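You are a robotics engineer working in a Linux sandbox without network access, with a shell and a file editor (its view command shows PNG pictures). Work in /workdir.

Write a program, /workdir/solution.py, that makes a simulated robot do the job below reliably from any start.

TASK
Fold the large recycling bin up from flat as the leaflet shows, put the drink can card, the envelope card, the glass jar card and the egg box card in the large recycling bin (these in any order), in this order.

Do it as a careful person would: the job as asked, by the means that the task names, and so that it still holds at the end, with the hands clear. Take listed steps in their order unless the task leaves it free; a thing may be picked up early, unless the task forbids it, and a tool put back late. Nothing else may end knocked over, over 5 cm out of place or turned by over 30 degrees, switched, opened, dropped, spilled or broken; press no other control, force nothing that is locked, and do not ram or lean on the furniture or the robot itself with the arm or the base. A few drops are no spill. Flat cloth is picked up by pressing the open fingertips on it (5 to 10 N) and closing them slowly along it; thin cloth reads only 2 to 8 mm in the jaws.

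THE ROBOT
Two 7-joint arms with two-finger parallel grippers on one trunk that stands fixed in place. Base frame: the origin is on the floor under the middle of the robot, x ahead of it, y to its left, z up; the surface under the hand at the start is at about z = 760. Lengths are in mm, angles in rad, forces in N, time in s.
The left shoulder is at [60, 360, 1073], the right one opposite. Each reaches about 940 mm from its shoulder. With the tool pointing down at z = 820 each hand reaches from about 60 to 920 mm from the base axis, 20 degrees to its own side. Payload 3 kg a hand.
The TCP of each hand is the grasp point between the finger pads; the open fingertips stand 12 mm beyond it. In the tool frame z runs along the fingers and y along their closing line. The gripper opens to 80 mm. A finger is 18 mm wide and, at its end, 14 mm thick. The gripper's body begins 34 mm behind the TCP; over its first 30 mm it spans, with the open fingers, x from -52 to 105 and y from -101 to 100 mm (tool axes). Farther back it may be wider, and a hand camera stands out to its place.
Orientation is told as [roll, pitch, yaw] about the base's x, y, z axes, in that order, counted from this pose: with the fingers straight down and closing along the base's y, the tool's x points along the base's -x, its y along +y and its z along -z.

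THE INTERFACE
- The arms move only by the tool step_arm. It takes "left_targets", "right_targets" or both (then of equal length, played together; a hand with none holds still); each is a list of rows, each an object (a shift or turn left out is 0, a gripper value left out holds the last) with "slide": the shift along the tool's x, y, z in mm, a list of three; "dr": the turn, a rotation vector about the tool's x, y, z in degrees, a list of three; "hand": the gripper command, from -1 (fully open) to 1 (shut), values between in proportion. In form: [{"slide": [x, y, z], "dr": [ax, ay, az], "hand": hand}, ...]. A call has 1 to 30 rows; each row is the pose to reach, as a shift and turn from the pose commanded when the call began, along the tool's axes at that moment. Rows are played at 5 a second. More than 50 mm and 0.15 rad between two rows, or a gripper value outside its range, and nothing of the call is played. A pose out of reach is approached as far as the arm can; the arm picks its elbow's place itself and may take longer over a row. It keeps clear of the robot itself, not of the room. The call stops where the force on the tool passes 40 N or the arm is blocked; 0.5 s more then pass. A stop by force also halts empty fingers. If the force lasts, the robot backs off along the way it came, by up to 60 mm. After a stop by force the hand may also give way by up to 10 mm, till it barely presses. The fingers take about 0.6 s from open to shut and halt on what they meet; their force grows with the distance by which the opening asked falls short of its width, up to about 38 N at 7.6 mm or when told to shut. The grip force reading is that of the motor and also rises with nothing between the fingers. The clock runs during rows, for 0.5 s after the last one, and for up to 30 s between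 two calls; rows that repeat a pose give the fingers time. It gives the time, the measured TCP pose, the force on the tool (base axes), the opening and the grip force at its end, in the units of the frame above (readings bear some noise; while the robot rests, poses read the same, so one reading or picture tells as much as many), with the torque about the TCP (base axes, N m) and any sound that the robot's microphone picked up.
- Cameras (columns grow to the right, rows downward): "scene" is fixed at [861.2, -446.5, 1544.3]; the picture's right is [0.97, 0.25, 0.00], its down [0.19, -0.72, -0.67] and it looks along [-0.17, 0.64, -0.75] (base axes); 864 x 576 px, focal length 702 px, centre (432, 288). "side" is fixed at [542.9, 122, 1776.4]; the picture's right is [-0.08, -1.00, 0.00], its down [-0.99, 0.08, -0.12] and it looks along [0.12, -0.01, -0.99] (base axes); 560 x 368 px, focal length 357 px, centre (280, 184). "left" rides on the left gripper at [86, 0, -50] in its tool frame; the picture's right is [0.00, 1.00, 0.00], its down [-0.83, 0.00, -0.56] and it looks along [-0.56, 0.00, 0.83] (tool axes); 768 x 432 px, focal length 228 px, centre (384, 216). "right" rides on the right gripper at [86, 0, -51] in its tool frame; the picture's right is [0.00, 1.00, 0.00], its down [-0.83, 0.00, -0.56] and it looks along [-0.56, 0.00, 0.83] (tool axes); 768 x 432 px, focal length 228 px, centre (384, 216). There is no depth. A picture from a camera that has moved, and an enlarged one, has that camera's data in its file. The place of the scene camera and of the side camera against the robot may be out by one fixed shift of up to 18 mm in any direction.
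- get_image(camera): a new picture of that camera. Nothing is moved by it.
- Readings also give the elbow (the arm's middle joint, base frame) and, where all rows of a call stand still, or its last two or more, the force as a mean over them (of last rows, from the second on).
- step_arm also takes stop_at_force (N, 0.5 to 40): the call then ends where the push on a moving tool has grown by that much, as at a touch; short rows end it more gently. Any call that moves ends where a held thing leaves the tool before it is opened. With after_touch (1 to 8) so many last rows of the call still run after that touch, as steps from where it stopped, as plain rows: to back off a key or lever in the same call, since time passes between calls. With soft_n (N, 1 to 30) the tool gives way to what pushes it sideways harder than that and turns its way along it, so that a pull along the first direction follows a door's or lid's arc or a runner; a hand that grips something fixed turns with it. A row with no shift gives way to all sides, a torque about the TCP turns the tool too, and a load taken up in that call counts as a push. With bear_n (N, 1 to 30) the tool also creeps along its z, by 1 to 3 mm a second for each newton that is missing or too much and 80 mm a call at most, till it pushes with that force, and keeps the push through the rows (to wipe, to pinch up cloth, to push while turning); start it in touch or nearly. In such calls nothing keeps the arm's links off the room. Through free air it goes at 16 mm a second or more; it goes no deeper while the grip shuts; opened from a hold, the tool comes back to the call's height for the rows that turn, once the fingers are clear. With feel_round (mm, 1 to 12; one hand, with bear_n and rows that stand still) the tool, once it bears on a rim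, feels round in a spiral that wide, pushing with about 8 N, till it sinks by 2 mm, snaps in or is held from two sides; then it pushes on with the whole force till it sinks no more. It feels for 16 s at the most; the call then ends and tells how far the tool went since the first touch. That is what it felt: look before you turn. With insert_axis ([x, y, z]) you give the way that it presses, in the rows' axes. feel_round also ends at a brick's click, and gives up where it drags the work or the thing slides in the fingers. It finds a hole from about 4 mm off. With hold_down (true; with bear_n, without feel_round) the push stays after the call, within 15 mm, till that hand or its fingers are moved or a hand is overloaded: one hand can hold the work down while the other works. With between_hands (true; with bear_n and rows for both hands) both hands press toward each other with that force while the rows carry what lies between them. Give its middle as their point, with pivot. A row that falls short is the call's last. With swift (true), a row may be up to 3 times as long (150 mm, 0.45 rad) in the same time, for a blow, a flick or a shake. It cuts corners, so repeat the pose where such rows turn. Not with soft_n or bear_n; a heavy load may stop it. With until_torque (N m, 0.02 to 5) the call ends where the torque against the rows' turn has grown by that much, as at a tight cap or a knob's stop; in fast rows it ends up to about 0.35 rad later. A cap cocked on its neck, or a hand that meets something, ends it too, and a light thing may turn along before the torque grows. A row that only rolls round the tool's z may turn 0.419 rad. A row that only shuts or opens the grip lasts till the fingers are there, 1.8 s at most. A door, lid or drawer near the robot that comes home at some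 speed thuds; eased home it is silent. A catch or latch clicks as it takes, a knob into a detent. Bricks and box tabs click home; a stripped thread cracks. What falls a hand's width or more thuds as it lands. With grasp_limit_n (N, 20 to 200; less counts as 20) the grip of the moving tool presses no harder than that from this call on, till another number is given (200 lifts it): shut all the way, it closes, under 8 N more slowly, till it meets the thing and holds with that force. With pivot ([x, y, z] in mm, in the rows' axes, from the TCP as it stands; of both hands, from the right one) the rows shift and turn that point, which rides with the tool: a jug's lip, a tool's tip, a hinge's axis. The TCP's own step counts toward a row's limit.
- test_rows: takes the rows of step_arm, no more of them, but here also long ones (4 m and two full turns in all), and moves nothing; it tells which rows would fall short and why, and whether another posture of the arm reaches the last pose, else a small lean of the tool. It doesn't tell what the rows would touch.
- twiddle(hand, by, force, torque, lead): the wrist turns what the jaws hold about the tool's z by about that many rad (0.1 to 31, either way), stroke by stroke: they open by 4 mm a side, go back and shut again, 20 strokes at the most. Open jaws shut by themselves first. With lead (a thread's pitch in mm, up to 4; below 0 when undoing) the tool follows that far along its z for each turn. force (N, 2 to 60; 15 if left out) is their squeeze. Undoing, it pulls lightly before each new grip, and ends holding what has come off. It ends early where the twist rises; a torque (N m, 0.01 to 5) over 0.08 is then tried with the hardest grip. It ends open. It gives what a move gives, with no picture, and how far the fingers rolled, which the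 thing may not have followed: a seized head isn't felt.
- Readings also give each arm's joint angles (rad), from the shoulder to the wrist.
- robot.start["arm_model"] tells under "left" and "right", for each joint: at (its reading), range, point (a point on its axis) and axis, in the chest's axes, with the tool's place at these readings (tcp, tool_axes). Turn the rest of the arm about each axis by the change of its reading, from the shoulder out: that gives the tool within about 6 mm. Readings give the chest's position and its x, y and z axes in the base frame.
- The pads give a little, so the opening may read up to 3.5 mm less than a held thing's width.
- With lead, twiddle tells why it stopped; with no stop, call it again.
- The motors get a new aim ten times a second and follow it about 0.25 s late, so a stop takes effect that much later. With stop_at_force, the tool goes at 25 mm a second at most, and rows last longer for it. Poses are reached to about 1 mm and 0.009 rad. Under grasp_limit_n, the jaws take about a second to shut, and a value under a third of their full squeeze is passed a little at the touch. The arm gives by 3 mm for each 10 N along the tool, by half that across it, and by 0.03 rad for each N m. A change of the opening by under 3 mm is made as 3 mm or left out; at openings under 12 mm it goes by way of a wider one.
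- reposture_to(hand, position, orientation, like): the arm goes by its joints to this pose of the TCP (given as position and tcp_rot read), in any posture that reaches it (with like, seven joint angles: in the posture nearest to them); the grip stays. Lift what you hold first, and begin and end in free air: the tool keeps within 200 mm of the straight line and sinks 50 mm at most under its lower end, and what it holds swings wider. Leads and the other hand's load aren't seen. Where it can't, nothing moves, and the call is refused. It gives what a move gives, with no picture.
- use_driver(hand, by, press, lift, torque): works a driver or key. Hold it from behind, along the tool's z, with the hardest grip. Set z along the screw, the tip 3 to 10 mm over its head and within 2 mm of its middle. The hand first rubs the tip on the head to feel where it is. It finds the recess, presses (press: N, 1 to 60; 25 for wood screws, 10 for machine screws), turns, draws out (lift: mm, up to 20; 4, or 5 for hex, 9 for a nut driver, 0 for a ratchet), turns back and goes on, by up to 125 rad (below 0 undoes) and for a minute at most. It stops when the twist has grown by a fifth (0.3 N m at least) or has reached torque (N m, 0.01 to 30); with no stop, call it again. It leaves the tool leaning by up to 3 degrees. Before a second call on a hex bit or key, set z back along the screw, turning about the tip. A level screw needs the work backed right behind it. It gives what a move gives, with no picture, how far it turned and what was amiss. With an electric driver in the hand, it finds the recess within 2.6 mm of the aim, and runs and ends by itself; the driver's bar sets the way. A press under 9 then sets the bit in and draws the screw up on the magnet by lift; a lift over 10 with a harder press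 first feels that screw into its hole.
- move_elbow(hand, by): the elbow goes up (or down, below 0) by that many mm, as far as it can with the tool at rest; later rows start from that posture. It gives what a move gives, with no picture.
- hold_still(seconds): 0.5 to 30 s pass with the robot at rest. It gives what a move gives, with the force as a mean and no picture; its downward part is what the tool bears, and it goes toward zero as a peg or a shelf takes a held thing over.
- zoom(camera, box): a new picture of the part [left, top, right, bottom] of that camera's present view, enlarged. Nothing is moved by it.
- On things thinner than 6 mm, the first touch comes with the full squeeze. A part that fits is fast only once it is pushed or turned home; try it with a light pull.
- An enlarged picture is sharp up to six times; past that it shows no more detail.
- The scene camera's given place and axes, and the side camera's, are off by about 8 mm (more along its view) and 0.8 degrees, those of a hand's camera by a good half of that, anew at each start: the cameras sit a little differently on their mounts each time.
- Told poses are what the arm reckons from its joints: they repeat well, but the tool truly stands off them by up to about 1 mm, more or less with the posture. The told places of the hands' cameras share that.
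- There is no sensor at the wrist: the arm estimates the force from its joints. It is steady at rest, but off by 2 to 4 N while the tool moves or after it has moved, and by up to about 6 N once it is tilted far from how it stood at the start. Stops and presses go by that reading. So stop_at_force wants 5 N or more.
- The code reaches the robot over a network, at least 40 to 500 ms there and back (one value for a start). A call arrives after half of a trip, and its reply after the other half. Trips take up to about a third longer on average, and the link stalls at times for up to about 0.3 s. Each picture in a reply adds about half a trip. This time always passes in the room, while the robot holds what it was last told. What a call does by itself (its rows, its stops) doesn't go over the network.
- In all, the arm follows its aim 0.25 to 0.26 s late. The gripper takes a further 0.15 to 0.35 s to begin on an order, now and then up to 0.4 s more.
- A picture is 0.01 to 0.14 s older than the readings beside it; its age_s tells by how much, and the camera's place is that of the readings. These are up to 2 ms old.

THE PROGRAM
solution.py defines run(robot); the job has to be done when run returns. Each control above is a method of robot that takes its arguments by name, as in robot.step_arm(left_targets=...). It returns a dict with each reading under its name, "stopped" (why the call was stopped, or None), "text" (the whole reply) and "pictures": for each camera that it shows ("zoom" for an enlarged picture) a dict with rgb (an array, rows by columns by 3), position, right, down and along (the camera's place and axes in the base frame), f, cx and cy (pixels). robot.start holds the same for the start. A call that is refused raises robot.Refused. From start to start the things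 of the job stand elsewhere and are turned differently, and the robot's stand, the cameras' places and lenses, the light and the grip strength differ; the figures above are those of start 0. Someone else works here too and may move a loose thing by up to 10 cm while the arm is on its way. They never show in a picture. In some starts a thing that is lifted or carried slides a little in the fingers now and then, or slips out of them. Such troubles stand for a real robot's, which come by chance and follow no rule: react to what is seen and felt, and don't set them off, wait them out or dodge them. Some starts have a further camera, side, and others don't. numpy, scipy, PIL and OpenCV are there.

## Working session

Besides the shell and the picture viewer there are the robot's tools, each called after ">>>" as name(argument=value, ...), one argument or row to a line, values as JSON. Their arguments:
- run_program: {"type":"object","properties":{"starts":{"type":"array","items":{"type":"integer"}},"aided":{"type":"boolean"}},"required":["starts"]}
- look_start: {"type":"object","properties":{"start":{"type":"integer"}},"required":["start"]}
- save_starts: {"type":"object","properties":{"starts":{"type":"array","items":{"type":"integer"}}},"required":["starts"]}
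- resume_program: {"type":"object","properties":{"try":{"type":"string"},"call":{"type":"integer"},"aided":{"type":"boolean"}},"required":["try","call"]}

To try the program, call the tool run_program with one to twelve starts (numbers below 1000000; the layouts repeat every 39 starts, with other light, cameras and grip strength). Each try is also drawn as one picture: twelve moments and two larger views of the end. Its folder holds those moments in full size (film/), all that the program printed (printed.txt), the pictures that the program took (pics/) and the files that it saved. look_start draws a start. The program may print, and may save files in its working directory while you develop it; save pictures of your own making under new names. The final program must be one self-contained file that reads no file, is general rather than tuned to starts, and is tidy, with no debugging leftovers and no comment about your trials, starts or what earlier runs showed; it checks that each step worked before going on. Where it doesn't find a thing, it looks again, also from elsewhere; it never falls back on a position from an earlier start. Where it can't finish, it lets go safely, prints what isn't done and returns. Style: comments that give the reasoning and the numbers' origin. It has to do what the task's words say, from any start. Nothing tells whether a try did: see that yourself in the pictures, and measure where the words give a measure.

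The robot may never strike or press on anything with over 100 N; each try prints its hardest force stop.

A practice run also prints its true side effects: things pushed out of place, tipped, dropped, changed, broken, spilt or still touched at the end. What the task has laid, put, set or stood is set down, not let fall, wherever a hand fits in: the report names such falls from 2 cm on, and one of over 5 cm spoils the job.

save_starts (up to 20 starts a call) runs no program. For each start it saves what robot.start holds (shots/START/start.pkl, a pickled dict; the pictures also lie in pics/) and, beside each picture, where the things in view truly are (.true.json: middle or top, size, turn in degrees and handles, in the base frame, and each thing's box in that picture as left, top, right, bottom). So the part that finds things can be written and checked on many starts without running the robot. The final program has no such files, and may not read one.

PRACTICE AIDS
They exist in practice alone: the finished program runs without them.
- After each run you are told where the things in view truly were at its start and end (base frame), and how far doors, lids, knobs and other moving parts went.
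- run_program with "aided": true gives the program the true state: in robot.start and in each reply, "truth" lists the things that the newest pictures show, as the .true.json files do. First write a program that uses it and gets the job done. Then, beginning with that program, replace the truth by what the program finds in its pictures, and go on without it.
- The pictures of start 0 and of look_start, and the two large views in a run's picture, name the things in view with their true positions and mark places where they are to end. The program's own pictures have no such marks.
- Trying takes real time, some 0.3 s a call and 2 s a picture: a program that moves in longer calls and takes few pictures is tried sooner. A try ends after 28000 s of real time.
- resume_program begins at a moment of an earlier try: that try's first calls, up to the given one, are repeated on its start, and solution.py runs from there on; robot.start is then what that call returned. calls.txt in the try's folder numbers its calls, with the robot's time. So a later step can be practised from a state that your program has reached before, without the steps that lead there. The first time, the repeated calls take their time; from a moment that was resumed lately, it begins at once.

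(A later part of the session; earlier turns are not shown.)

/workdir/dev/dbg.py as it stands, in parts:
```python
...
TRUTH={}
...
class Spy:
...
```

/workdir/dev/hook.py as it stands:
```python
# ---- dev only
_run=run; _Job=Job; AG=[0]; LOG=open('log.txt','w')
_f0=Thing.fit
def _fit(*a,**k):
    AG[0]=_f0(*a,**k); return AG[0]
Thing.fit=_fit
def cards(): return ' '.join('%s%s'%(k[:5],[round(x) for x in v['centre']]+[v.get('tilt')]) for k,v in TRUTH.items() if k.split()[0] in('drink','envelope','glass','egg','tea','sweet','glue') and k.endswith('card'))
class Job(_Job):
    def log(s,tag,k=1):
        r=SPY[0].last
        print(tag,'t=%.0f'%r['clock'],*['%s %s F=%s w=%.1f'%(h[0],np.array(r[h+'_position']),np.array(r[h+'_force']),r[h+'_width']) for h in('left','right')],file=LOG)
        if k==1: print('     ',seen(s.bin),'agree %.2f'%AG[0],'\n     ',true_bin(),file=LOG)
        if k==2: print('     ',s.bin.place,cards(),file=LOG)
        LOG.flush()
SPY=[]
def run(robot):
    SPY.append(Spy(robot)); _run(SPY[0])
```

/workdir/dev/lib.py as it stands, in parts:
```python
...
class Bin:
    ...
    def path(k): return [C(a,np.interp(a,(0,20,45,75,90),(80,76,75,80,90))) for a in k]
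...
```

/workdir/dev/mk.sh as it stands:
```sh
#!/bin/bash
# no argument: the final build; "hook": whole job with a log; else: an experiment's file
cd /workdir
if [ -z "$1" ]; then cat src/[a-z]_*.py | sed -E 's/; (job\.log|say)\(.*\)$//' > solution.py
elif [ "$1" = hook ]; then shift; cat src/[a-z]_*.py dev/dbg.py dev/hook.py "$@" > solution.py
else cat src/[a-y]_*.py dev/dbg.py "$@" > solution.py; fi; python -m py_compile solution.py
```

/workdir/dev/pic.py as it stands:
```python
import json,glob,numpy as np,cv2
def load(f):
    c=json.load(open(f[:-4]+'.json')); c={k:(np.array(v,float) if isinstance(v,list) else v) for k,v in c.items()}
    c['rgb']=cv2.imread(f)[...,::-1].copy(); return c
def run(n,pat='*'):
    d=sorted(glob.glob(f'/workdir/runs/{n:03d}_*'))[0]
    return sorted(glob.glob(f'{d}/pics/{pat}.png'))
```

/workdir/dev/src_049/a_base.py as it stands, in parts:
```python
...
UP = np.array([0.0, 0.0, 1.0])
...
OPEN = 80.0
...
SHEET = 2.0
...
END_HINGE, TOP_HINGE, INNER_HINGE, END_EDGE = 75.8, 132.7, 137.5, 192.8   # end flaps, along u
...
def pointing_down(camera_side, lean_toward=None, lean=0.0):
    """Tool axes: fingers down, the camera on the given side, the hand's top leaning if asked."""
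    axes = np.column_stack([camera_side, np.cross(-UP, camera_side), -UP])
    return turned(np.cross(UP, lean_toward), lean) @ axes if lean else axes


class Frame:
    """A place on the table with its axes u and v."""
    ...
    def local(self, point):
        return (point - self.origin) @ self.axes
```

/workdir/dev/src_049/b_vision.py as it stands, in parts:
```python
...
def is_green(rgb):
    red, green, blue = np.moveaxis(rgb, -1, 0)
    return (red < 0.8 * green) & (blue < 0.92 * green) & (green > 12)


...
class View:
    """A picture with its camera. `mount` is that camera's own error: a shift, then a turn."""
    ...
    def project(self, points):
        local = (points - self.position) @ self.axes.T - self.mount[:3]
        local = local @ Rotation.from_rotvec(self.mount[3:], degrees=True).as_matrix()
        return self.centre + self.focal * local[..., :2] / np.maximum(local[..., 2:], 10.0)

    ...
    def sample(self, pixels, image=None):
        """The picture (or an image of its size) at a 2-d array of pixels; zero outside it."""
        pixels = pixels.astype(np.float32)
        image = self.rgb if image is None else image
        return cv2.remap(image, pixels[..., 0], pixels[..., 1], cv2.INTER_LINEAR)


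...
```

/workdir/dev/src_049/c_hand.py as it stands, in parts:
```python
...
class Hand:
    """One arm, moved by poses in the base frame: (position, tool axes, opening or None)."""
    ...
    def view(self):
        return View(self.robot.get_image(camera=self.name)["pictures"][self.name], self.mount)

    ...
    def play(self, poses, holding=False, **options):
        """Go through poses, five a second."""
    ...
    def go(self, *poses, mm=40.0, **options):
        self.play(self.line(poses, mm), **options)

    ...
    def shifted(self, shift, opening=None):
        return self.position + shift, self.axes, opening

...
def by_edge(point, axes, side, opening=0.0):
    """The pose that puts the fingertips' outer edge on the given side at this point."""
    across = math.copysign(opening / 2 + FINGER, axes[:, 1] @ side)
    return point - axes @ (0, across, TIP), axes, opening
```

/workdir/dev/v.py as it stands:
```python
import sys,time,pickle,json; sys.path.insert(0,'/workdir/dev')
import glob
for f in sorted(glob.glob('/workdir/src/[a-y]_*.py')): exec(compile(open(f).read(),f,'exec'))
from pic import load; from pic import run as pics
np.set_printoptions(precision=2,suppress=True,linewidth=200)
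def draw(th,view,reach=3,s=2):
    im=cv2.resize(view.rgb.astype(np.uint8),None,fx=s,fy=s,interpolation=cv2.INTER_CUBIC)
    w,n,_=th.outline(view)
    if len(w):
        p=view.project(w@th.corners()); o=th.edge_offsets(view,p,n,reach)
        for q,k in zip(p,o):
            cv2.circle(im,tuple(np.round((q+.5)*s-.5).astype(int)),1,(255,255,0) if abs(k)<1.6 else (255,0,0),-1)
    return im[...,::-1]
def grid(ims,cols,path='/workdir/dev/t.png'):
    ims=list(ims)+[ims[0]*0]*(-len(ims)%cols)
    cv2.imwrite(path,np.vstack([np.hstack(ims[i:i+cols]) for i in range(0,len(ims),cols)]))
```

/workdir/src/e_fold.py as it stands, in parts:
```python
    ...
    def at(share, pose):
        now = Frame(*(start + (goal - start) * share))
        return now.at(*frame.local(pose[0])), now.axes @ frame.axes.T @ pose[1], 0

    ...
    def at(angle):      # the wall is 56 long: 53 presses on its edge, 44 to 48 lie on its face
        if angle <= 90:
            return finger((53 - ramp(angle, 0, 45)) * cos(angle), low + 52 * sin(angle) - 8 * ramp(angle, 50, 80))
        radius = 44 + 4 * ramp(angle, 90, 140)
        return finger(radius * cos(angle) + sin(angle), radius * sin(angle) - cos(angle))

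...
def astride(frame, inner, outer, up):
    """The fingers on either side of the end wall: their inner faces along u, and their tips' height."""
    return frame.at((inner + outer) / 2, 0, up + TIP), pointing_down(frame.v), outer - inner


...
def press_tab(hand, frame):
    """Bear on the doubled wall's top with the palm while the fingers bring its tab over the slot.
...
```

```bash
cd /workdir; cat > dev/lg2.sh <<'E'
#!/bin/bash
# compact log with seen/true states: lg2.sh 059_start25 [from-pattern]
cd /workdir; sed -E 's/ l \[.*//; s/^ +//' runs/$1/log.txt | grep -v "held thing left" | awk -v p="${2:-.}" '$0~p{f=1} f' | sed -E 's/ear-[+-]=-13.0 //g; s/\.[0-9]( |$)/\1/g' | cut -c1-${3:-170}
E
chmod +x dev/lg2.sh; for s in 25 37 29; do echo == $s; grep -E "^(drag|swing|survey)" runs/059_start$s/log.txt | cut -c1-90; done; dev/lg2.sh 059_start25 "^tipped" | head -60
```

```text
== 25
survey 382 700 t=14 l [599.1  72.7 968.7] F=[1.3 0.1 1. ] w=0.0 r [ 480.  -299.9 1039.8] F
drag x=599.6 y=111.8 yaw=137.3 [-150.   -0.   -0.] 40
drag x=484.2 y=108.5 yaw=138.7 [-39.  -0.  -0.] 40
drag x=444.6 y=109.3 yaw=138.9 [49.7 99.5  0. ] 8
drag x=494.6 y=192.7 yaw=134.7 [ 4.7 22.5  0. ] 8
drag x=501.7 y=214.8 yaw=134.1 [-1.7 22.   0. ] 8
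drag x=500.4 y=235.6 yaw=133.9 [-0.2 21.8  0. ] 8
swing x=499.3 y=259.3 yaw=133.7 -43.73233516952203
drag x=442.8 y=250.9 yaw=92.6 [ 79.2 -12.9   0. ] 8
drag x=498.1 y=236.3 yaw=91.7 [23.9  0.   0. ] 8
== 37
survey 380 700 t=11 l [572.2  98.  969.1] F=[1.9 1.  0.8] w=0.0 r [ 479.9 -299.9 1039.8] F
drag x=573.4 y=141.2 yaw=163.0 [-143.4   -0.    -0. ] 40
drag x=443.3 y=139.7 yaw=163.5 [ 40.  102.9   0. ] 8
drag x=477.9 y=215.7 yaw=160.8 [ 5.1 52.4  0. ] 8
drag x=485.8 y=268.3 yaw=159.7 [-2.9 20.7  0. ] 8
swing x=482.7 y=291.8 yaw=159.4 -50.0
drag x=427.2 y=255.0 yaw=112.2 [111.9 -11.2   0. ] 8
drag x=487.5 y=244.1 yaw=111.7 [52.7 -0.5  0. ] 8
swing x=514.7 y=240.6 yaw=111.4 -21.3811957366634
drag x=484.9 y=241.3 yaw=90.9 [35.1 -3.3  0. ] 8
== 29
survey 431 751 t=18 l [653.2  76.7 970.4] F=[-0.1 -0.4 -0.1] w=0.0 r [ 479.9 -299.7 1040.3
drag x=660.7 y=117.1 yaw=5.3 [-150.   -0.   -0.] 40
swing x=512.7 y=116.1 yaw=5.8 50.0
drag x=470.5 y=163.2 yaw=54.3 [88.1  4.2  0. ] 8
swing x=536.4 y=163.8 yaw=53.0 36.99497998532374
drag x=487.8 y=166.0 yaw=86.8 [25.2 16.   0. ] 8
tipped t=288
x=520 y=235 yaw=91 wall+=90 ear++=90 outer+=16 wall-=87 ear+-=90 agree 0.86 
true [521.0, 237.0, 761.0] -88 0 bw=87 fw=90 lbe=92 lfe=92 rbe=-14 rfe=-22
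gripped t=293
x=518 y=235 yaw=91 wall+=90 ear++=90 outer+=16 wall-=87 ear+-=90 agree 0.79 
true [519.0, 236.0, 761.0] -88 0 bw=87 fw=90 lbe=92 lfe=92 rbe=-14 rfe=-22
end False t=312
x=518 y=235 yaw=91 wall+=90 ear++=90 outer+=16 wall-=87 ear+-=90 agree 0.79 
true [519.0, 237.0, 761.0] -89 0 bw=87 fw=90 lbe=90 lfe=90 liw=80 low=90 lwt=88 rfe=-21
beyond 0.98
shut False t=321
x=519 y=235 yaw=91 wall+=90 ear++=90 outer+=51 top+=46 inner+=48 wall-=87 ear+-=90 agree 0.73 
true [519.0, 236.0, 761.0] -89 0 bw=87 fw=90 liw=39 low=51 lwt=56 rbe=-14 rfe=-21
[heard click t=349]
press 7 [72 -1 24.4] 7
end True t=351
x=518 y=237 yaw=91 wall+=93 ear++=90 outer+=52 top+=46 inner+=48 wall-=87 ear+-=90 agree 0.73 
true [517.0, 237.0, 761.0] -89 0 bw=90 fw=90 lbe=90 lfe=90 liw=88 low=90 lwt=92 rfe=-21
beyond 0.00
shut True t=361
x=517 y=236 yaw=91 wall+=92 ear++=90 outer+=90 top+=94 inner+=85 wall-=92 ear+-=90 agree 0.71 
true [517.0, 238.0, 761.0] -88 0 bw=90 fw=90 liw=88 low=90 lwt=92 rbe=-14 rfe=-21
turned t=389
x=521 y=235 yaw=89 wall-=90 ear--=90 ear+-=-13 outer-=90 top-=94 inner-=85 wall+=90 ear-+=90 ear++=-13 agree 0.90 
true [522.0, 237.0, 761.0] 90 0 bw=90 fw=90 lbe=89 lwt=91 rbe=-14 rfe=-21
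gripped t=397
x=519 y=236 yaw=89 wall-=90 ear--=90 ear+-=-13 outer-=90 top-=94 inner-=85 wall+=93 ear-+=90 ear++=-13 agree 0.78 
true [520.0, 237.0, 761.0] 90 0 bw=90 fw=90 lbe=89 lfe=89 liw=88 low=90 lwt=91 rbe=-14 rfe=-21
ear True t=411
x=519 y=235 yaw=89 wall-=93 ear--=90 ear+-=90 outer-=90 top-=94 inner-=85 wall+=93 ear-+=90 ear++=-13 agree 0.84 
true [519.0, 237.0, 761.0] 90 0 bw=90 fw=90 lbe=90 lfe=89 liw=88 low=90 lwt=91 rbe=-14 rfe=92
ear True t=424
x=519 y=235 yaw=89 wall-=90 ear--=90 ear+-=90 outer-=90 top-=94 inner-=85 wall+=93 ear-+=90 ear++=90 agree 0.86 
true [519.0, 237.0, 761.0] 90 0 bw=90 fw=90 lbe=90 lfe=89 liw=88 low=90 lwt=91 rbe=92 rfe=92
tipped t=435
x=519 y=236 yaw=89 wall-=91 ear--=90 ear+-=90 outer-=90 top-=94 inner-=85 wall+=91 ear-+=90 ear++=90 outer+=16 agree 0.90 
true [520.0, 238.0, 761.0] 90 0 bw=90 fw=90 lbe=89 lfe=89 liw=88 low=90 lwt=91 rbe=92 rfe=91
gripped t=440
x=517 y=236 yaw=89 wall-=91 ear--=90 ear+-=90 outer-=90 top-=94 inner-=85 wall+=93 ear-+=90 ear++=90 outer+=16 agree 0.85 
true [517.0, 237.0, 761.0] 90 0 bw=90 fw=90 lbe=89 lfe=89 liw=88 low=90 lwt=91 rbe=92 rfe=91
end False t=466
x=517 y=236 yaw=89 wall-=91 ear--=90 ear+-=90 outer-=90 top-=94 inner-=85 wall+=93 ear-+=90 ear++=90 outer+=16 agree 0.85 
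true [517.0, 238.0, 761.0] 90 0 bw=90 lbe=89 liw=88 low=90 lwt=91 rbe=90 rfe=90 riw=97 row=90 rwt=84
beyond 0.00
shut True t=476
x=517 y=237 yaw=89 wall-=93 ear--=90 ear+-=90 outer-=90 top-=94 inner-=85 wall+=92 ear-+=90 ear++=90 outer+=90 top+=94 inner+=85 agree 0.89 
true [517.0, 238.0, 761.0] 90 0 bw=90 fw=90 lbe=89 lfe=89 liw=88 low=90 lwt=91 riw=96 row=90 rwt=84
[heard click t=490]
press 7 [73 -1 24.4] 7
end True t=490
x=516 y=237 yaw=89 wall-=93 ear--=90 ear+-=90 outer-=90 top-=94 inner-=85 wall+=93 ear-+=90 ear++=90 outer+=90 top+=94 inner+=85 agree 0.87 
true [516.0, 238.0, 761.0] 90 0 bw=90 lbe=89 liw=88 low=90 lwt=91 rbe=90 rfe=90 riw=87 row=90 rwt=93
beyond 0.00
shut True t=499
x=516 y=237 yaw=89 wall-=93 ear--=90 ear+-=90 outer-=90 top-=94 inner-=85 wall+=92 ear-+=90 ear++=90 outer+=90 top+=94 inner+=85 agree 0.88 
true [516.0, 238.0, 761.0] 90 0 bw=90 fw=90 lbe=89 lfe=89 liw=88 low=90 lwt=91 riw=87 row=90 rwt=92
redness [102 101  99 101 102 200.  100.4]
redness [ 58 101.   58  88  63 103  64.2]
astride agreement 0.64
taken True t=554
```

```bash
cd /workdir; dev/lg2.sh 059_start29 "^turned" | head -70 | tail -52; echo; dev/lg2.sh 059_start37 "^tipped" | head -64 | tail -60
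```

```text
turned t=387
x=514 y=185 yaw=90 wall-=91 ear--=90 ear+-=-13 outer-=90 top-=94 inner-=85 wall+=91 ear-+=90 ear++=-13 agree 0.96 
true [513.0, 186.0, 761.0] 90 0 bw=91 fw=90 lbe=90 low=90 lwt=95 rbe=-12 rfe=-14
gripped t=396
x=515 y=185 yaw=90 wall-=91 ear--=90 ear+-=-13 outer-=90 top-=94 inner-=85 wall+=90 ear-+=90 ear++=-13 agree 0.87 
true [513.0, 185.0, 762.0] 90 1 bw=91 fw=90 lbe=90 lfe=89 liw=85 low=90 lwt=95 rbe=-12 rfe=-14
ear True t=410
x=515 y=185 yaw=90 wall-=91 ear--=90 ear+-=90 outer-=90 top-=94 inner-=85 wall+=90 ear-+=90 ear++=-13 agree 0.91 
true [514.0, 186.0, 761.0] 90 0 bw=90 fw=90 lbe=90 lfe=89 liw=85 low=90 lwt=94 rbe=-12 rfe=93
ear True t=426
x=515 y=186 yaw=90 wall-=91 ear--=90 ear+-=90 outer-=90 top-=94 inner-=85 wall+=90 ear-+=90 ear++=90 agree 0.91 
true [514.0, 186.0, 761.0] 90 0 bw=90 fw=90 lbe=90 lfe=89 liw=85 low=90 lwt=94 rbe=94 rfe=93
tipped t=438
x=515 y=186 yaw=90 wall-=91 ear--=90 ear+-=90 outer-=90 top-=94 inner-=85 wall+=91 ear-+=90 ear++=90 outer+=15 agree 0.96 
true [514.0, 187.0, 761.0] 90 0 bw=90 fw=90 lbe=90 lfe=89 liw=85 low=90 lwt=94 rbe=94 rfe=92
gripped t=444
x=516 y=187 yaw=90 wall-=91 ear--=90 ear+-=90 outer-=90 top-=94 inner-=85 wall+=90 ear-+=90 ear++=90 outer+=15 agree 0.92 
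true [515.0, 187.0, 761.0] 91 0 bw=90 fw=90 lbe=89 lfe=89 liw=85 low=90 lwt=94 rbe=94 rfe=92
end False t=468
x=516 y=187 yaw=90 wall-=91 ear--=90 ear+-=90 outer-=90 top-=94 inner-=85 wall+=90 ear-+=90 ear++=90 outer+=15 agree 0.92 
true [515.0, 187.0, 761.0] 91 0 bw=90 lbe=90 liw=85 low=90 lwt=94 rbe=90 rfe=90 riw=109 row=90 rwt=71
beyond 1.00
shut False t=478
x=515 y=189 yaw=91 wall-=91 ear--=90 ear+-=90 outer-=90 top-=94 inner-=85 wall+=91 ear-+=90 ear++=90 outer+=52 top+=54 inner+=59 agree 0.89 
true [515.0, 188.0, 761.0] 91 0 bw=90 fw=90 lbe=90 lfe=89 liw=85 low=90 lwt=94 riw=59 row=51 rwt=54
[STOP t=502 stopped in row 3 (left hand): the force on the tool passed its limit at 42 N (th]
end None t=506
x=515 y=190 yaw=91 wall-=91 ear--=90 ear+-=90 outer-=90 top-=94 inner-=85 wall+=91 ear-+=90 ear++=90 outer+=53 top+=54 inner+=59 agree 0.88 
true [516.0, 188.0, 762.0] 91 1 bw=90 fw=90 lbe=89 lfe=89 liw=85 low=90 lwt=94 rbe=94 riw=59 rwt=35
beyond 0.98
shut False t=515
x=516 y=188 yaw=91 wall-=90 ear--=90 ear+-=90 outer-=90 top-=94 inner-=85 wall+=92 ear-+=90 ear++=90 outer+=54 top+=37 inner+=53 agree 0.93 
true [516.0, 187.0, 762.0] 91 1 bw=90 fw=90 lbe=89 lfe=89 liw=85 low=90 lwt=94 rbe=94 riw=59 rwt=35
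[STOP t=538 stopped in row 4 (left hand): the force on the tool passed its limit at 40 N (th]
end None t=542
x=516 y=188 yaw=91 wall-=91 ear--=90 ear+-=90 outer-=90 top-=94 inner-=85 wall+=92 ear-+=90 ear++=90 outer+=51 top+=37 inner+=53 agree 0.92 
true [517.0, 203.0, 805.0] 92 36 bw=90 lbe=90 liw=85 low=90 lwt=94 rbe=94 rfe=93 riw=80 row=51 rwt=-3
beyond 0.06
[t=564 left hand out of reach, approached as far as the arm can: row 13 (row 13: the arm would meet the other arm; short by 5 mm and 0.052 rad)]
[t=566 left hand out of reach, approached as far as the arm can: row 1 (row 1: the arm would meet the other arm; short by 20 mm and 0.017 rad)]
[t=570 left hand out of reach, approached as far as the arm can: row 1 (row 1: the arm would meet the other arm; short by 29 mm and 0 rad)]

x=516 y=238 yaw=90 wall+=90 ear++=90 outer+=15 wall-=87 ear+-=90 agree 0.77 
true [517.0, 237.0, 761.0] 90 0 bw=90 fw=87 lbe=-12 lfe=-12 rbe=90 rfe=90
end False t=261
x=516 y=238 yaw=90 wall+=90 ear++=90 outer+=15 wall-=87 ear+-=90 agree 0.77 
true [517.0, 237.0, 761.0] 90 0 bw=90 fw=87 lbe=-12 rbe=89 rfe=90 riw=97 row=89 rwt=77
beyond 0.00
shut True t=268
x=517 y=250 yaw=90 wall+=92 ear++=90 outer+=90 top+=94 inner+=85 wall-=88 ear+-=90 agree 0.59 
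true [517.0, 237.0, 761.0] 90 0 bw=90 fw=87 lbe=-12 lfe=-12 riw=55 row=51 rwt=55
[STOP t=312 stopped in row 16 (left hand): the force on the tool passed its limit at 44 N (t]
end None t=315
x=519 y=237 yaw=89 wall+=93 ear++=90 outer+=90 top+=94 inner+=85 wall-=87 ear+-=90 agree 0.55 
true [520.0, 224.0, 761.0] 90 0 bw=90 fw=87 lbe=-12 lfe=-12 rbe=91 riw=56 rwt=54
beyond 1.00
shut False t=323
x=520 y=226 yaw=89 wall+=90 ear++=90 outer+=51 top+=53 inner+=58 wall-=87 ear+-=90 agree 0.69 
true [520.0, 224.0, 761.0] 90 0 bw=90 fw=87 lbe=-12 lfe=-12 rbe=91 riw=56 row=50 rwt=54
[STOP t=342 stopped in row 3 (left hand): the force on the tool passed its limit at 51 N (th]
end None t=344
x=520 y=225 yaw=89 wall+=90 ear++=90 outer+=51 top+=53 inner+=58 wall-=87 ear+-=90 agree 0.70 
true [521.0, 220.0, 761.0] 89 0 bw=90 fw=91 lbe=-12 lfe=-12 rfe=91 riw=57 rwt=42
beyond 0.98
shut False t=352
x=521 y=222 yaw=89 wall+=90 ear++=90 outer+=52 top+=44 inner+=54 wall-=92 ear+-=90 agree 0.68 
true [521.0, 220.0, 761.0] 89 0 bw=90 fw=91 lbe=-12 lfe=-12 riw=57 row=51 rwt=42
press 7 [72.  -1 25.3] 8
press 14 [72 -1 25.3] 14
press 7 [71 -1 25.3] 8
press 14 [72 -1 25.2] 14
press 8 [72.  -1 25.3] 8
press 14 [72 -1 25.3] 13
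press 0 [72 -2 25.4] 6
[heard click t=392]
press 14 [73.  -1 24.3] 14
end True t=392
x=520 y=221 yaw=89 wall+=93 ear++=90 outer+=52 top+=44 inner+=54 wall-=92 ear+-=90 agree 0.68 
true [521.0, 220.0, 761.0] 89 0 bw=90 fw=91 lbe=-12 rbe=89 rfe=89 riw=88 row=89 rwt=91
beyond 0.00
shut True t=400
x=520 y=219 yaw=89 wall+=93 ear++=90 outer+=90 top+=94 inner+=85 wall-=92 ear+-=90 agree 0.71 
true [521.0, 219.0, 761.0] 89 0 bw=90 fw=91 lbe=-12 lfe=-12 riw=88 row=90 rwt=91
turned t=424
x=519 y=221 yaw=90 wall-=91 ear--=90 ear+-=-13 outer-=90 top-=94 inner-=85 wall+=92 ear-+=90 ear++=-13 agree 0.97 
true [520.0, 220.0, 761.0] -90 0 bw=90 fw=91 lbe=-12 lfe=-12
gripped t=430
x=520 y=220 yaw=90 wall-=91 ear--=90 ear+-=-13 outer-=90 top-=94 inner-=85 wall+=91 ear-+=90 ear++=-13 agree 0.91 
true [520.0, 220.0, 762.0] -90 1 bw=90 fw=91 lbe=-12 lfe=-12 rbe=89 rfe=90 riw=88 row=90 rwt=91
ear True t=442
x=520 y=220 yaw=90 wall-=91 ear--=90 ear+-=90 outer-=90 top-=94 inner-=85 wall+=91 ear-+=90 ear++=-13 agree 0.90 
true [520.0, 219.0, 761.0] -90 0 bw=90 fw=90 lbe=91 lfe=-12 rbe=89 rfe=89 riw=88 row=90 rwt=91
ear True t=454
x=520 y=220 yaw=90 wall-=91 ear--=90 ear+-=90 outer-=90 top-=94 inner-=85 wall+=91 ear-+=90 ear++=90 agree 0.92 
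true [520.0, 219.0, 761.0] -90 0 bw=90 fw=90 lbe=91 lfe=91 rbe=89 rfe=89 riw=88 row=90 rwt=91
tipped t=464
x=520 y=220 yaw=90 wall-=91 ear--=90 ear+-=90 outer-=90 top-=94 inner-=85 wall+=91 ear-+=90 ear++=90 outer+=15 agree 0.95 
true [520.0, 220.0, 761.0] -90 0 bw=90 fw=90 lbe=90 lfe=91 rbe=89 rfe=89 riw=88 row=90 rwt=91
gripped t=468
x=520 y=220 yaw=90 wall-=91 ear--=90 ear+-=90 outer-=90 top-=94 inner-=85 wall+=90 ear-+=90 ear++=90 outer+=15 agree 0.93 
true [520.0, 220.0, 761.0] -90 0 bw=90 fw=90 lbe=90 lfe=91 rbe=89 rfe=89 riw=88 row=90 rwt=91
end False t=488
```

```bash
cd /workdir; awk '$2>255 && $2<272' runs/059_start37/calls.txt | tr '\n' ';'; echo; awk '$2>480 && $2<508' runs/059_start29/calls.txt | tr '\n' ';'; echo; awk '$2>325 && $2<346' runs/059_start37/calls.txt | tr '\n' ';'; cat dev/e31.py; ls runs/059_start37/pics | grep png | tr '\n' ' '
```

```text
128 255.3 s step_arm;129 257.1 s step_arm;130 258.7 s step_arm;131 260.2 s step_arm;132 261.0 s step_arm;133 262.6 s step_arm;134 263.8 s step_arm;135 265.1 s step_arm;136 265.2 s get_image;137 268.3 s step_arm;138 268.4 s get_image;139 269.9 s step_arm;140 271.4 s step_arm;
204 480.9 s step_arm;205 482.7 s step_arm;206 484.0 s step_arm;207 484.5 s get_image;208 489.1 s step_arm;209 496.2 s step_arm;210 497.6 s step_arm;211 500.4 s step_arm;212 501.9 s step_arm;213 503.9 s step_arm;214 505.6 s step_arm;215 507.1 s step_arm;
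187 325.9 s step_arm;188 326.8 s step_arm;189 326.9 s get_image;190 330.9 s step_arm;191 337.6 s step_arm;192 338.4 s step_arm;193 340.9 s step_arm;194 341.9 s step_arm;195 343.1 s step_arm;196 344.4 s step_arm;197 345.6 s step_arm;HOLD=('drink','envelope','glass','egg','tea','sweet','glue','tooth','bottle','card holder')
def board_cards(): return {k[:6]:(v['centre'][:2],v['yaw']) for k,v in TRUTH.items() if not k.startswith(HOLD) and 'wall' not in k and 'ear' not in k and 'bin' not in k}
def run(robot):
    robot=Spy(robot); rd=dict(robot.start); L=Hand(robot,'left',rd); b=Bin()
    find(b,L); views=calibrate(b,L); edge,board=bare_strip(views[1:],b.state['y'])
    def look():
        L.approach((np.array([board-10,b.state['y'],930.]),pointing_down(LEFT),OPEN)); v=L.view()
        b.search(v, SEARCH_X, SEARCH_Y, range(0, 180, 4)); b.fit([v]); print('  ',b.place,'far %.0f'%(b.corners()[:,0].max()-board),board_cards())
    look()
    axes = pointing_down(LEFT, -AHEAD, 15)
    p=by_edge(b.frame.origin+20*AHEAD,axes,-AHEAD)[0]
    L.go((p+UP*70,axes,0),(p+UP*9,axes,0)); L.touch_down(14); p=L.position
    L.play([(p,axes,0)]*3+[(p-AHEAD*d,axes,0) for d in (45,90,135,180,180)],bear_n=5, insert_axis=(-UP @ axes).tolist()); robot.show()
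    L.go(L.shifted(UP*60,0)); look()
000_left.png 000_right.png 000_scene.png 000_side.png 002_right.png 004_left.png 007_left.png 009_left.png 012_left.png 019_left.png 027_left.png 035_left.png 042_left.png 051_left.png 059_left.png 067_left.png 075_left.png 082_left.png 085_left.png 087_left.png 089_left.png 097_left.png 106_left.png 115_left.png 124_left.png 130_left.png 137_left.png 144_left.png 150_left.png 154_left.png 166_left.png 168_left.png 175_left.png 177_left.png 179_left.png 181_left.png 186_left.png 191_left.png 193_left.png 195_left.png 197_left.png 199_left.png 204_left.png 209_left.png 217_left.png 219_left.png 223_left.png 235_left.png 237_left.png 242_left.png 263_left.png 265_left.png 277_left.png 282_left.png 289_left.png 295_left.png 300_left.png 305_left.png 319_left.png 321_left.png 325_left.png 337_left.png 339_left.png 343_left.png 363_left.png 365_left.png 368_left.png 370_left.png 372_left.png 374_left.png 
```

```bash
cd /workdir; grep -c . runs/059_start37/calls.txt; grep get_image runs/059_start37/calls.txt | awk '{printf "%s@%s ",$1,$2}' | cut -c1-700; python - <<'E'
import sys; sys.path.insert(0,'dev')
from v import *
ims=[]
for n in (166,168,186):
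    v=View(load(f'runs/059_start37/pics/{n}_left.png'),np.zeros(6)); im=cv2.imread(f'runs/059_start37/pics/{n}_left.png')
    f=Frame(516,238,90); p=v.project(f.grid((92,108),(-30,30),0).reshape(-1,3))
    for q in p: cv2.circle(im,tuple(q.round().astype(int)),2,(0,0,255),-1)
    b=v.sample(v.project(f.grid(np.arange(92, 108), np.arange(-30, 31), 0))); print(n,b.mean((0,1)),is_green(b).mean(),f.local(v.position))
    ims.append(im)
grid(ims,2)
E
```

```text
335
2@1.7 4@3.1 6@5.3 8@8.3 10@11.3 16@22.0 22@33.5 28@43.5 34@53.1 41@69.0 47@82.2 53@93.7 59@105.8 65@116.2 67@119.6 69@122.5 71@125.5 77@137.8 84@161.2 91@185.7 99@202.0 104@207.8 110@219.8 116@231.7 121@240.7 125@244.6 136@265.2 138@268.4 144@275.4 146@276.9 148@278.6 150@280.1 154@285.0 159@290.8 161@292.4 163@294.1 165@295.6 167@297.4 171@302.3 176@307.9 183@319.7 185@322.9 189@326.9 200@348.4 202@351.8 206@355.8 225@397.1 227@400.3 238@424.1 243@430.1 249@442.2 255@454.4 260@463.7 264@467.6 277@492.4 279@495.7 283@499.7 294@521.3 296@524.5 300@528.6 319@568.5 321@571.3 323@574.1 325@576.3 327@578.4 329@580.5 
166 [ 68.91 110.96 161.95] 0.0 [ 72.6  86.1 170.7]
168 [19.95 61.95 99.69] 0.0 [196.8  -0.3 200.4]
186 [ 26.73  67.94 107.85] 0.0 [206.6  -4.8 200.3]
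```

View /workdir/dev/t.png

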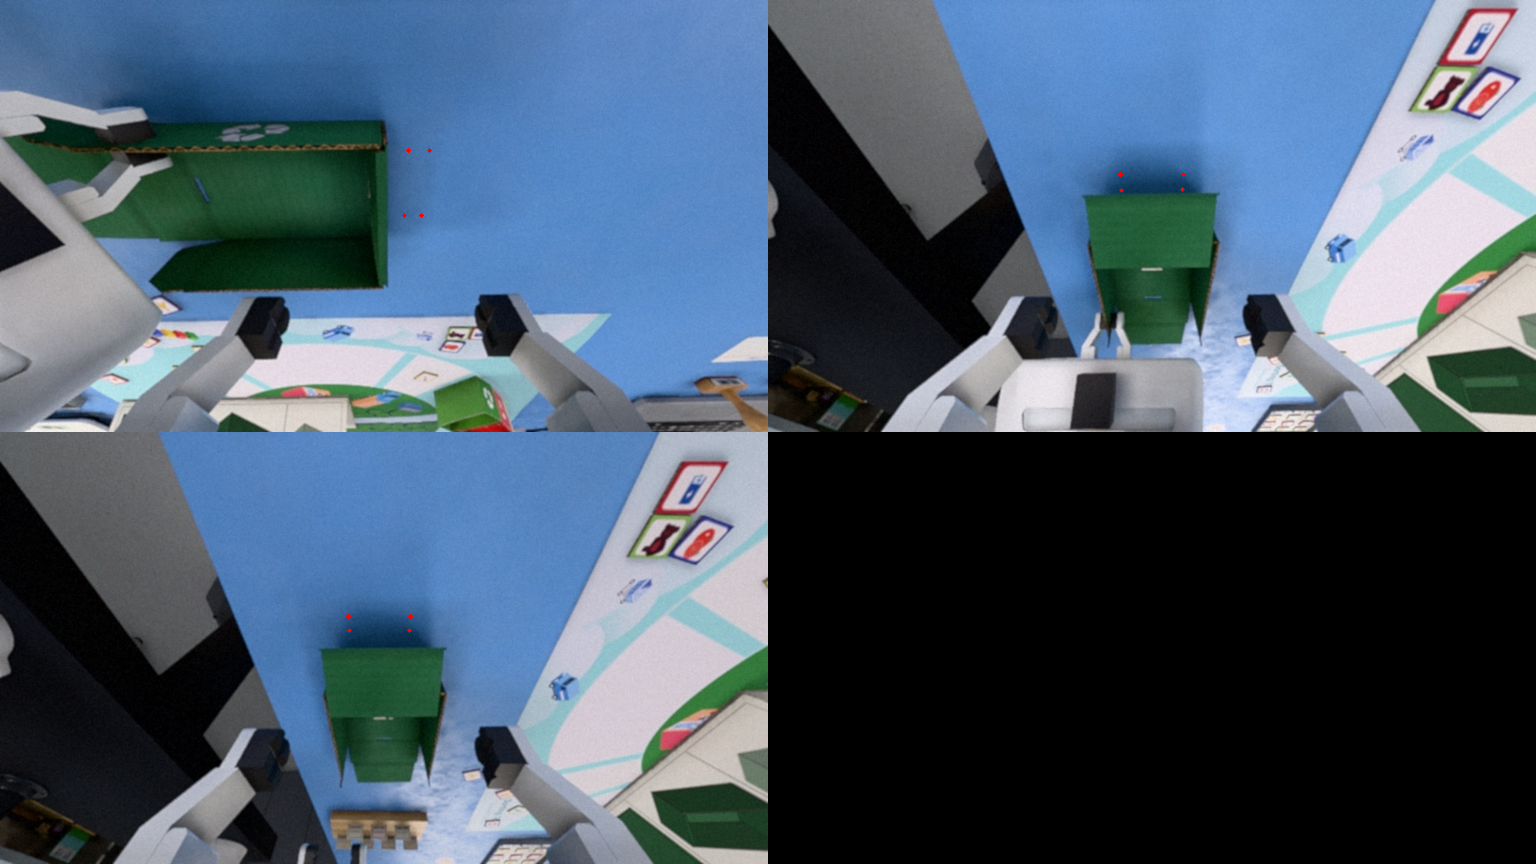

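```bash
cd /workdir; cat > dev/e37.py <<'E'
def run(robot):
    robot=Spy(robot); rd=dict(robot.start); L=Hand(robot,'left',rd); R=Hand(robot,'right',rd)
    frame=Frame(515.5,190,91); axes=pointing_down(frame.v)
    def finger(out, up, v=0.0):
        return by_edge(frame.at(END_HINGE + out, v, SHEET / 2 + up), pointing_down(frame.v), -frame.u, OPEN)
    def tell(tag):
        L.view(); h={k:v['now'] for k,v in TRUTH.items() if 'now' in v}
        print(tag,frame.local(L.position),'F',np.array(rd['left_force'])@frame.axes,'w %.1f'%L.width,[h.get('right '+k) for k in('outer wall','wall top','inner wall')],TRUTH.get('large recycling bin',{}).get('centre'))
    for p in ((45,25),(20,35),(1,45),(1,58),(-8,63),(-25,61),(-47,59)):
        L.go(finger(*p),mm=7); tell(p)
    for a in ((42,122,54),(42,122,49),(42,108,49),(42,94,49),(42,84,49),(42,79,49),(43,79,44),(43,79,39),(43,79,34)):
        L.play([astride(frame,*a)]*2); tell(a)
E
dev/mk.sh dev/e37.py
```

```text
(no output)
```

>>> resume_program(
  try="059_start29",
  call=208,
  aided=true,
)

```text
start 29: the program crashed; ended at 525 s after 27 calls; force stops 2, the hardest at 47 N; side effects: card banana peel was pushed out of place; big bin back is still touched; big bin right side is still touched; big bin right roll is still touched; big bin right inner is still touched; picture: runs/060_start29/film.png
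truly, at the start (base frame, mm): large recycling bin middle [659.0, 117.0, 762.0], turned -175.0 degrees; drink can card middle [575.0, -252.0, 786.0], turned -95.0 degrees; large recycling bin top [659.0, 113.0, 763.0], turned -175.0 degrees; envelope card middle [568.0, -344.0, 786.0], turned -95.0 degrees; glass jar card middle [629.0, -280.0, 786.0], turned -95.0 degrees; egg box card middle [622.0, -371.0, 786.0], turned -95.0 degrees; tea bag card middle [571.0, -298.0, 786.0], turned -95.0 degrees; sweet wrapper card middle [564.0, -390.0, 786.0], turned -95.0 degrees; glue tube card middle [625.0, -325.0, 786.0], turned -95.0 degrees; card holder middle [598.0, -323.0, 769.0], turned -95.0 degrees; large recycling bin right inner wall middle [494.0, 102.0, 761.0], turned to 0.1 degrees (shut 90.0, open 0.0); large recycling bin right wall top middle [524.0, 105.0, 761.0], turned to 0.2 degrees (shut 90.0, open 0.0); large recycling bin right outer wall middle [555.0, 108.0, 761.0], turned to 0.6 degrees (shut 90.0, open 0.0); large recycling bin right back ear middle [570.0, 31.0, 761.0], turned to 0.2 degrees (shut 90.0, open 0.0); large recycling bin right front ear middle [557.0, 186.0, 761.0], turned to 0.2 degrees (shut 90.0, open 0.0); large recycling bin back wall middle [666.0, 37.0, 762.0], turned to -0.0 degrees (shut 90.0, open 0.0)
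truly, at the end (base frame, mm): large recycling bin middle [516.0, 187.0, 763.0], turned 91.0 degrees; drink can card middle [575.0, -252.0, 786.0], turned -95.0 degrees; large recycling bin top [512.0, 187.0, 764.0], turned 91.0 degrees; envelope card middle [568.0, -344.0, 786.0], turned -95.0 degrees; glass jar card middle [629.0, -280.0, 786.0], turned -95.0 degrees; egg box card middle [622.0, -371.0, 786.0], turned -95.0 degrees; large recycling bin right inner wall middle [515.0, 254.0, 823.0], turned to 93.2 degrees (shut 90.0, open 0.0); large recycling bin right wall top middle [515.0, 282.0, 820.0], turned to 14.9 degrees (shut 90.0, open 0.0); large recycling bin right outer wall middle [515.0, 272.0, 791.0], turned to 70.4 degrees (shut 90.0, open 0.0); large recycling bin left back ear middle [488.0, 113.0, 788.0], turned to 89.5 degrees (shut 90.0, open 0.0); large recycling bin right front ear middle [544.0, 260.0, 791.0], turned to 93.0 degrees (shut 90.0, open 0.0); large recycling bin right back ear middle [486.0, 258.0, 790.0], turned to 94.5 degrees (shut 90.0, open 0.0); large recycling bin back wall middle [465.0, 186.0, 791.0], turned to 90.1 degrees (shut 90.0, open 0.0); large recycling bin left inner wall middle [517.0, 116.0, 790.0], turned to 84.9 degrees (shut 90.0, open 0.0); large recycling bin left wall top middle [517.0, 113.0, 818.0], turned to 94.4 degrees (shut 90.0, open 0.0); large recycling bin left outer wall middle [517.0, 111.0, 790.0], turned to 89.5 degrees (shut 90.0, open 0.0)
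truly, parts that move: large recycling bin right inner wall turns from 90 (shut) to 0 (open) degrees: 0.1 at the start, 0 to 108.9 on the way, 93.2 at the end; large recycling bin right wall top turns from 90 (shut) to 0 (open) degrees: 0.2 at the start, -0.9 to 103.3 on the way, 14.9 at the end; large recycling bin right outer wall turns from 90 (shut) to 0 (open) degrees: 0.6 at the start, -0.1 to 90.5 on the way, 70.4 at the end; large recycling bin right back ear turns from 90 (shut) to 0 (open) degrees: 0.2 at the start, -28.1 to 172.1 on the way, 94.5 at the end; large recycling bin right front ear turns from 90 (shut) to 0 (open) degrees: 0.2 at the start, -31.9 to 172 on the way, 93 at the end; large recycling bin back wall turns from 90 (shut) to 0 (open) degrees: -0 at the start, -0 to 153.8 on the way, 90.1 at the end; large recycling bin front wall turns from 90 (shut) to 0 (open) degrees: -0 at the start, -0 to 154.6 on the way, 89.8 at the end; large recycling bin left front ear turns from 90 (shut) to 0 (open) degrees: -0 at the start, -31.9 to 172.1 on the way, 89.4 at the end
(45, 25) [174.2   0.7  38.3] F [-1.6  1.4  0.7] w 79.4 [51.0, 53.9, 59.1] [515.0, 188.0, 761.0]
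(20, 35) [150.1  -0.4  48.4] F [-0.3  0.4  2. ] w 79.4 [69.8, 57.2, None] [515.0, 188.0, 761.0]
(1, 45) [131.   -0.1  57.2] F [-1.8 -0.4  0.4] w 79.4 [87.8, 56.0, None] [515.0, 188.0, 761.0]
(1, 58) [130.5  -0.3  71.3] F [-1.5 -0.2  0.2] w 79.4 [87.3, 55.8, None] [515.0, 188.0, 761.0]
(-8, 63) [122.2  -0.   76.5] F [-0.4  0.2  1. ] w 79.4 [51.2, 55.7, 55.5] [515.0, 188.0, 761.0]
(-25, 61) [104.8   0.3  74.1] F [-1.9 -0.3 -0.3] w 79.4 [54.7, 56.9, 59.3] [515.0, 188.0, 761.0]
(-47, 59) [82.5  0.3 71.7] F [-1.4 -1.   0.3] w 79.4 [51.2, 50.2, 59.4] [515.0, 188.0, 761.0]
(42, 122, 54) [81.6 -0.2 65.5] F [-1.8 -2.  -0.1] w 79.4 [51.1, 50.2, 59.4] [515.0, 188.0, 761.0]
(42, 122, 49) [82.8  0.1 61.5] F [-1.2 -0.4  0.3] w 79.4 [51.0, 50.2, 59.4] [515.0, 188.0, 761.0]
(42, 108, 49) [75.2 -0.3 60.8] F [-1.2  0.5  0.4] w 65.6 [54.4, 51.1, 59.3] [515.0, 188.0, 761.0]
(42, 94, 49) [68.1 -0.9 63.7] F [2.6 0.8 8.2] w 57.0 [65.6, 23.2, 84.9] [515.0, 186.0, 761.0]
(42, 84, 49) [64.1 -0.8 65.5] F [ 5.4  1.7 16.8] w 57.0 [70.2, 18.4, 85.0] [515.0, 186.0, 761.0]
(42, 79, 49) [61.7 -0.9 65.8] F [ 8.5  1.9 27.3] w 57.0 [72.5, 15.7, 85.7] [515.0, 186.0, 761.0]
  [STOP t=525 stopped in row 2 (left hand): the force on the tool passed its limit at 46 N (th]
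Traceback (most recent call last):
  File "solution.py", line 1211, in run
    L.play([astride(frame,*a)]*2); tell(a)
    ~~~~~~^^^^^^^^^^^^^^^^^^^^^^^
  File "solution.py", line 452, in play
    raise Halted(f"the {self.name} hand was {stop}")
<run_path>.Halted: the left hand was stopped in row 2 (left hand): the force on the tool passed its limit at 46 N (the readings are from after the stop); the commanded pose is now the measured one
```

```bash
cd /workdir; cat > dev/e37.py <<'E'
def run(robot):
    robot=Spy(robot); rd=dict(robot.start); L=Hand(robot,'left',rd); R=Hand(robot,'right',rd)
    frame=Frame(515.5,190,91); axes=pointing_down(frame.v)
    def leaning(u, up, opening):
        return by_edge(frame.at(u, 0, up), pointing_down(frame.v, frame.u, 30), frame.u, opening)
    def tell(tag):
        L.view(); h={k:v['now'] for k,v in TRUTH.items() if 'now' in v}
        print(tag,frame.local(L.position),'F',np.array(rd['left_force'])@frame.axes,'w %.1f'%L.width,[h.get('right '+k) for k in('outer wall','wall top','inner wall')],TRUTH.get('large recycling bin',{}).get('centre'))
    L.go(L.shifted(UP*90))
    L.go(leaning(138,90,OPEN),leaning(138,25,OPEN)); tell('down')
    L.go(leaning(91,38,OPEN),mm=8); tell('in')
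    L.play([leaning(91,40,o) for o in (70,60,50,42)]); tell('closed')
    L.go(astride(frame,42,79,49),mm=8); tell('upright')
    L.play([astride(frame, inner, 79, up) for inner, up in ((43, 44), (43, 39), (43, 34), (46, 28), (50, 22))]); tell('a')
    L.play([astride(frame, inner, 78, 20) for inner in (54, 58, 62, 66)]); tell('b')
    press_tab(L,frame); tell('c')
E
dev/mk.sh dev/e37.py
```

```text
(no output)
```

>>> resume_program(
  try="059_start29",
  call=208,
  aided=true,
)

```text
start 29: the program ran to its end; ended at 515 s after 16 calls; force stops 0; side effects: card banana peel was pushed out of place; big bin back is still touched; big bin right inner is still touched; big bin right roll is still touched; picture: runs/061_start29/film.png
truly, at the start (base frame, mm): large recycling bin middle [659.0, 117.0, 762.0], turned -175.0 degrees; drink can card middle [575.0, -252.0, 786.0], turned -95.0 degrees; large recycling bin top [659.0, 113.0, 763.0], turned -175.0 degrees; envelope card middle [568.0, -344.0, 786.0], turned -95.0 degrees; glass jar card middle [629.0, -280.0, 786.0], turned -95.0 degrees; egg box card middle [622.0, -371.0, 786.0], turned -95.0 degrees; tea bag card middle [571.0, -298.0, 786.0], turned -95.0 degrees; sweet wrapper card middle [564.0, -390.0, 786.0], turned -95.0 degrees; glue tube card middle [625.0, -325.0, 786.0], turned -95.0 degrees; card holder middle [598.0, -323.0, 769.0], turned -95.0 degrees; large recycling bin right inner wall middle [494.0, 102.0, 761.0], turned to 0.1 degrees (shut 90.0, open 0.0); large recycling bin right wall top middle [524.0, 105.0, 761.0], turned to 0.2 degrees (shut 90.0, open 0.0); large recycling bin right outer wall middle [555.0, 108.0, 761.0], turned to 0.6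 degrees (shut 90.0, open 0.0); large recycling bin right back ear middle [570.0, 31.0, 761.0], turned to 0.2 degrees (shut 90.0, open 0.0); large recycling bin right front ear middle [557.0, 186.0, 761.0], turned to 0.2 degrees (shut 90.0, open 0.0); large recycling bin back wall middle [666.0, 37.0, 762.0], turned to -0.0 degrees (shut 90.0, open 0.0)
truly, at the end (base frame, mm): large recycling bin middle [515.0, 189.0, 761.0], turned 91.0 degrees; drink can card middle [575.0, -252.0, 786.0], turned -95.0 degrees; large recycling bin top [511.0, 188.0, 762.0], turned 91.0 degrees; envelope card middle [568.0, -344.0, 786.0], turned -95.0 degrees; glass jar card middle [629.0, -280.0, 786.0], turned -95.0 degrees; egg box card middle [622.0, -371.0, 786.0], turned -95.0 degrees; large recycling bin right outer wall middle [514.0, 265.0, 790.0], turned to 89.6 degrees (shut 90.0, open 0.0); large recycling bin right inner wall middle [514.0, 260.0, 790.0], turned to 88.6 degrees (shut 90.0, open 0.0); large recycling bin right back ear middle [485.0, 261.0, 788.0], turned to 89.4 degrees (shut 90.0, open 0.0); large recycling bin right wall top middle [514.0, 262.0, 818.0], turned to 91.9 degrees (shut 90.0, open 0.0); large recycling bin back wall middle [464.0, 187.0, 790.0], turned to 89.5 degrees (shut 90.0, open 0.0); large recycling bin left inner wall middle [517.0, 118.0, 790.0], turned to 84.9 degrees (shut 90.0, open 0.0); large recycling bin left wall top middle [517.0, 115.0, 818.0], turned to 94.4 degrees (shut 90.0, open 0.0); large recycling bin left outer wall middle [517.0, 113.0, 790.0], turned to 89.5 degrees (shut 90.0, open 0.0); large recycling bin left front ear middle [546.0, 116.0, 788.0], turned to 89.4 degrees (shut 90.0, open 0.0); large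 recycling bin front wall middle [567.0, 190.0, 790.0], turned to 89.8 degrees (shut 90.0, open 0.0)
truly, parts that move: large recycling bin right inner wall turns from 90 (shut) to 0 (open) degrees: 0.1 at the start, 0.1 to 99.4 on the way, 88.6 at the end; large recycling bin right wall top turns from 90 (shut) to 0 (open) degrees: 0.2 at the start, 0.2 to 91.9 on the way, 91.9 at the end; large recycling bin right outer wall turns from 90 (shut) to 0 (open) degrees: 0.6 at the start, 0.6 to 89.6 on the way, 89.6 at the end; large recycling bin right back ear turns from 90 (shut) to 0 (open) degrees: 0.2 at the start, 0.2 to 89.8 on the way, 89.4 at the end; large recycling bin right front ear turns from 90 (shut) to 0 (open) degrees: 0.2 at the start, 0.2 to 89.8 on the way, 89.4 at the end; large recycling bin back wall turns from 90 (shut) to 0 (open) degrees: -0 at the start, -0 to 90.4 on the way, 89.5 at the end; large recycling bin left back ear turns from 90 (shut) to 0 (open) degrees: 89.5 at the start, 89.5 to 89.5 on the way, 89.5 at the end; large recycling bin left inner wall turns from 90 (shut) to 0 (open) degrees: 84.8 at the start, 84.8 to 84.9 on the way, 84.9 at the end
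down [97.7 -0.3 61.9] F [-1.1 -0.9  2.9] w 79.4 [51.0, 53.9, 59.1] [515.0, 188.0, 761.0]
in [49.8  0.  75.6] F [ 0.1 -0.5  3.1] w 79.6 [85.0, 53.9, 59.0] [515.0, 188.0, 762.0]
closed [65.9  0.9 67.3] F [0.1 0.3 3.4] w 42.2 [85.9, 53.9, 59.0] [515.0, 188.0, 762.0]
upright [61.1  0.4 61.1] F [-0.8  0.8  1.3] w 37.4 [85.0, 57.6, 60.7] [515.0, 188.0, 762.0]
a [64.1 -0.5 34.3] F [-2.6 -0.2  0.4] w 26.6 [88.3, 74.1, 80.8] [515.0, 188.0, 761.0]
b [71.9  0.2 32. ] F [-4.  -0.5  0.8] w 12.1 [89.5, 75.8, 99.4] [515.0, 189.0, 761.0]
  [heard click t=514]
press 7.5 [73.3 -1.2 24.5] 7.5
c [73.3 -1.2 24.5] F [-4.   3.6 18.9] w 7.5 [89.6, 91.9, 88.6] [515.0, 189.0, 761.0]
```

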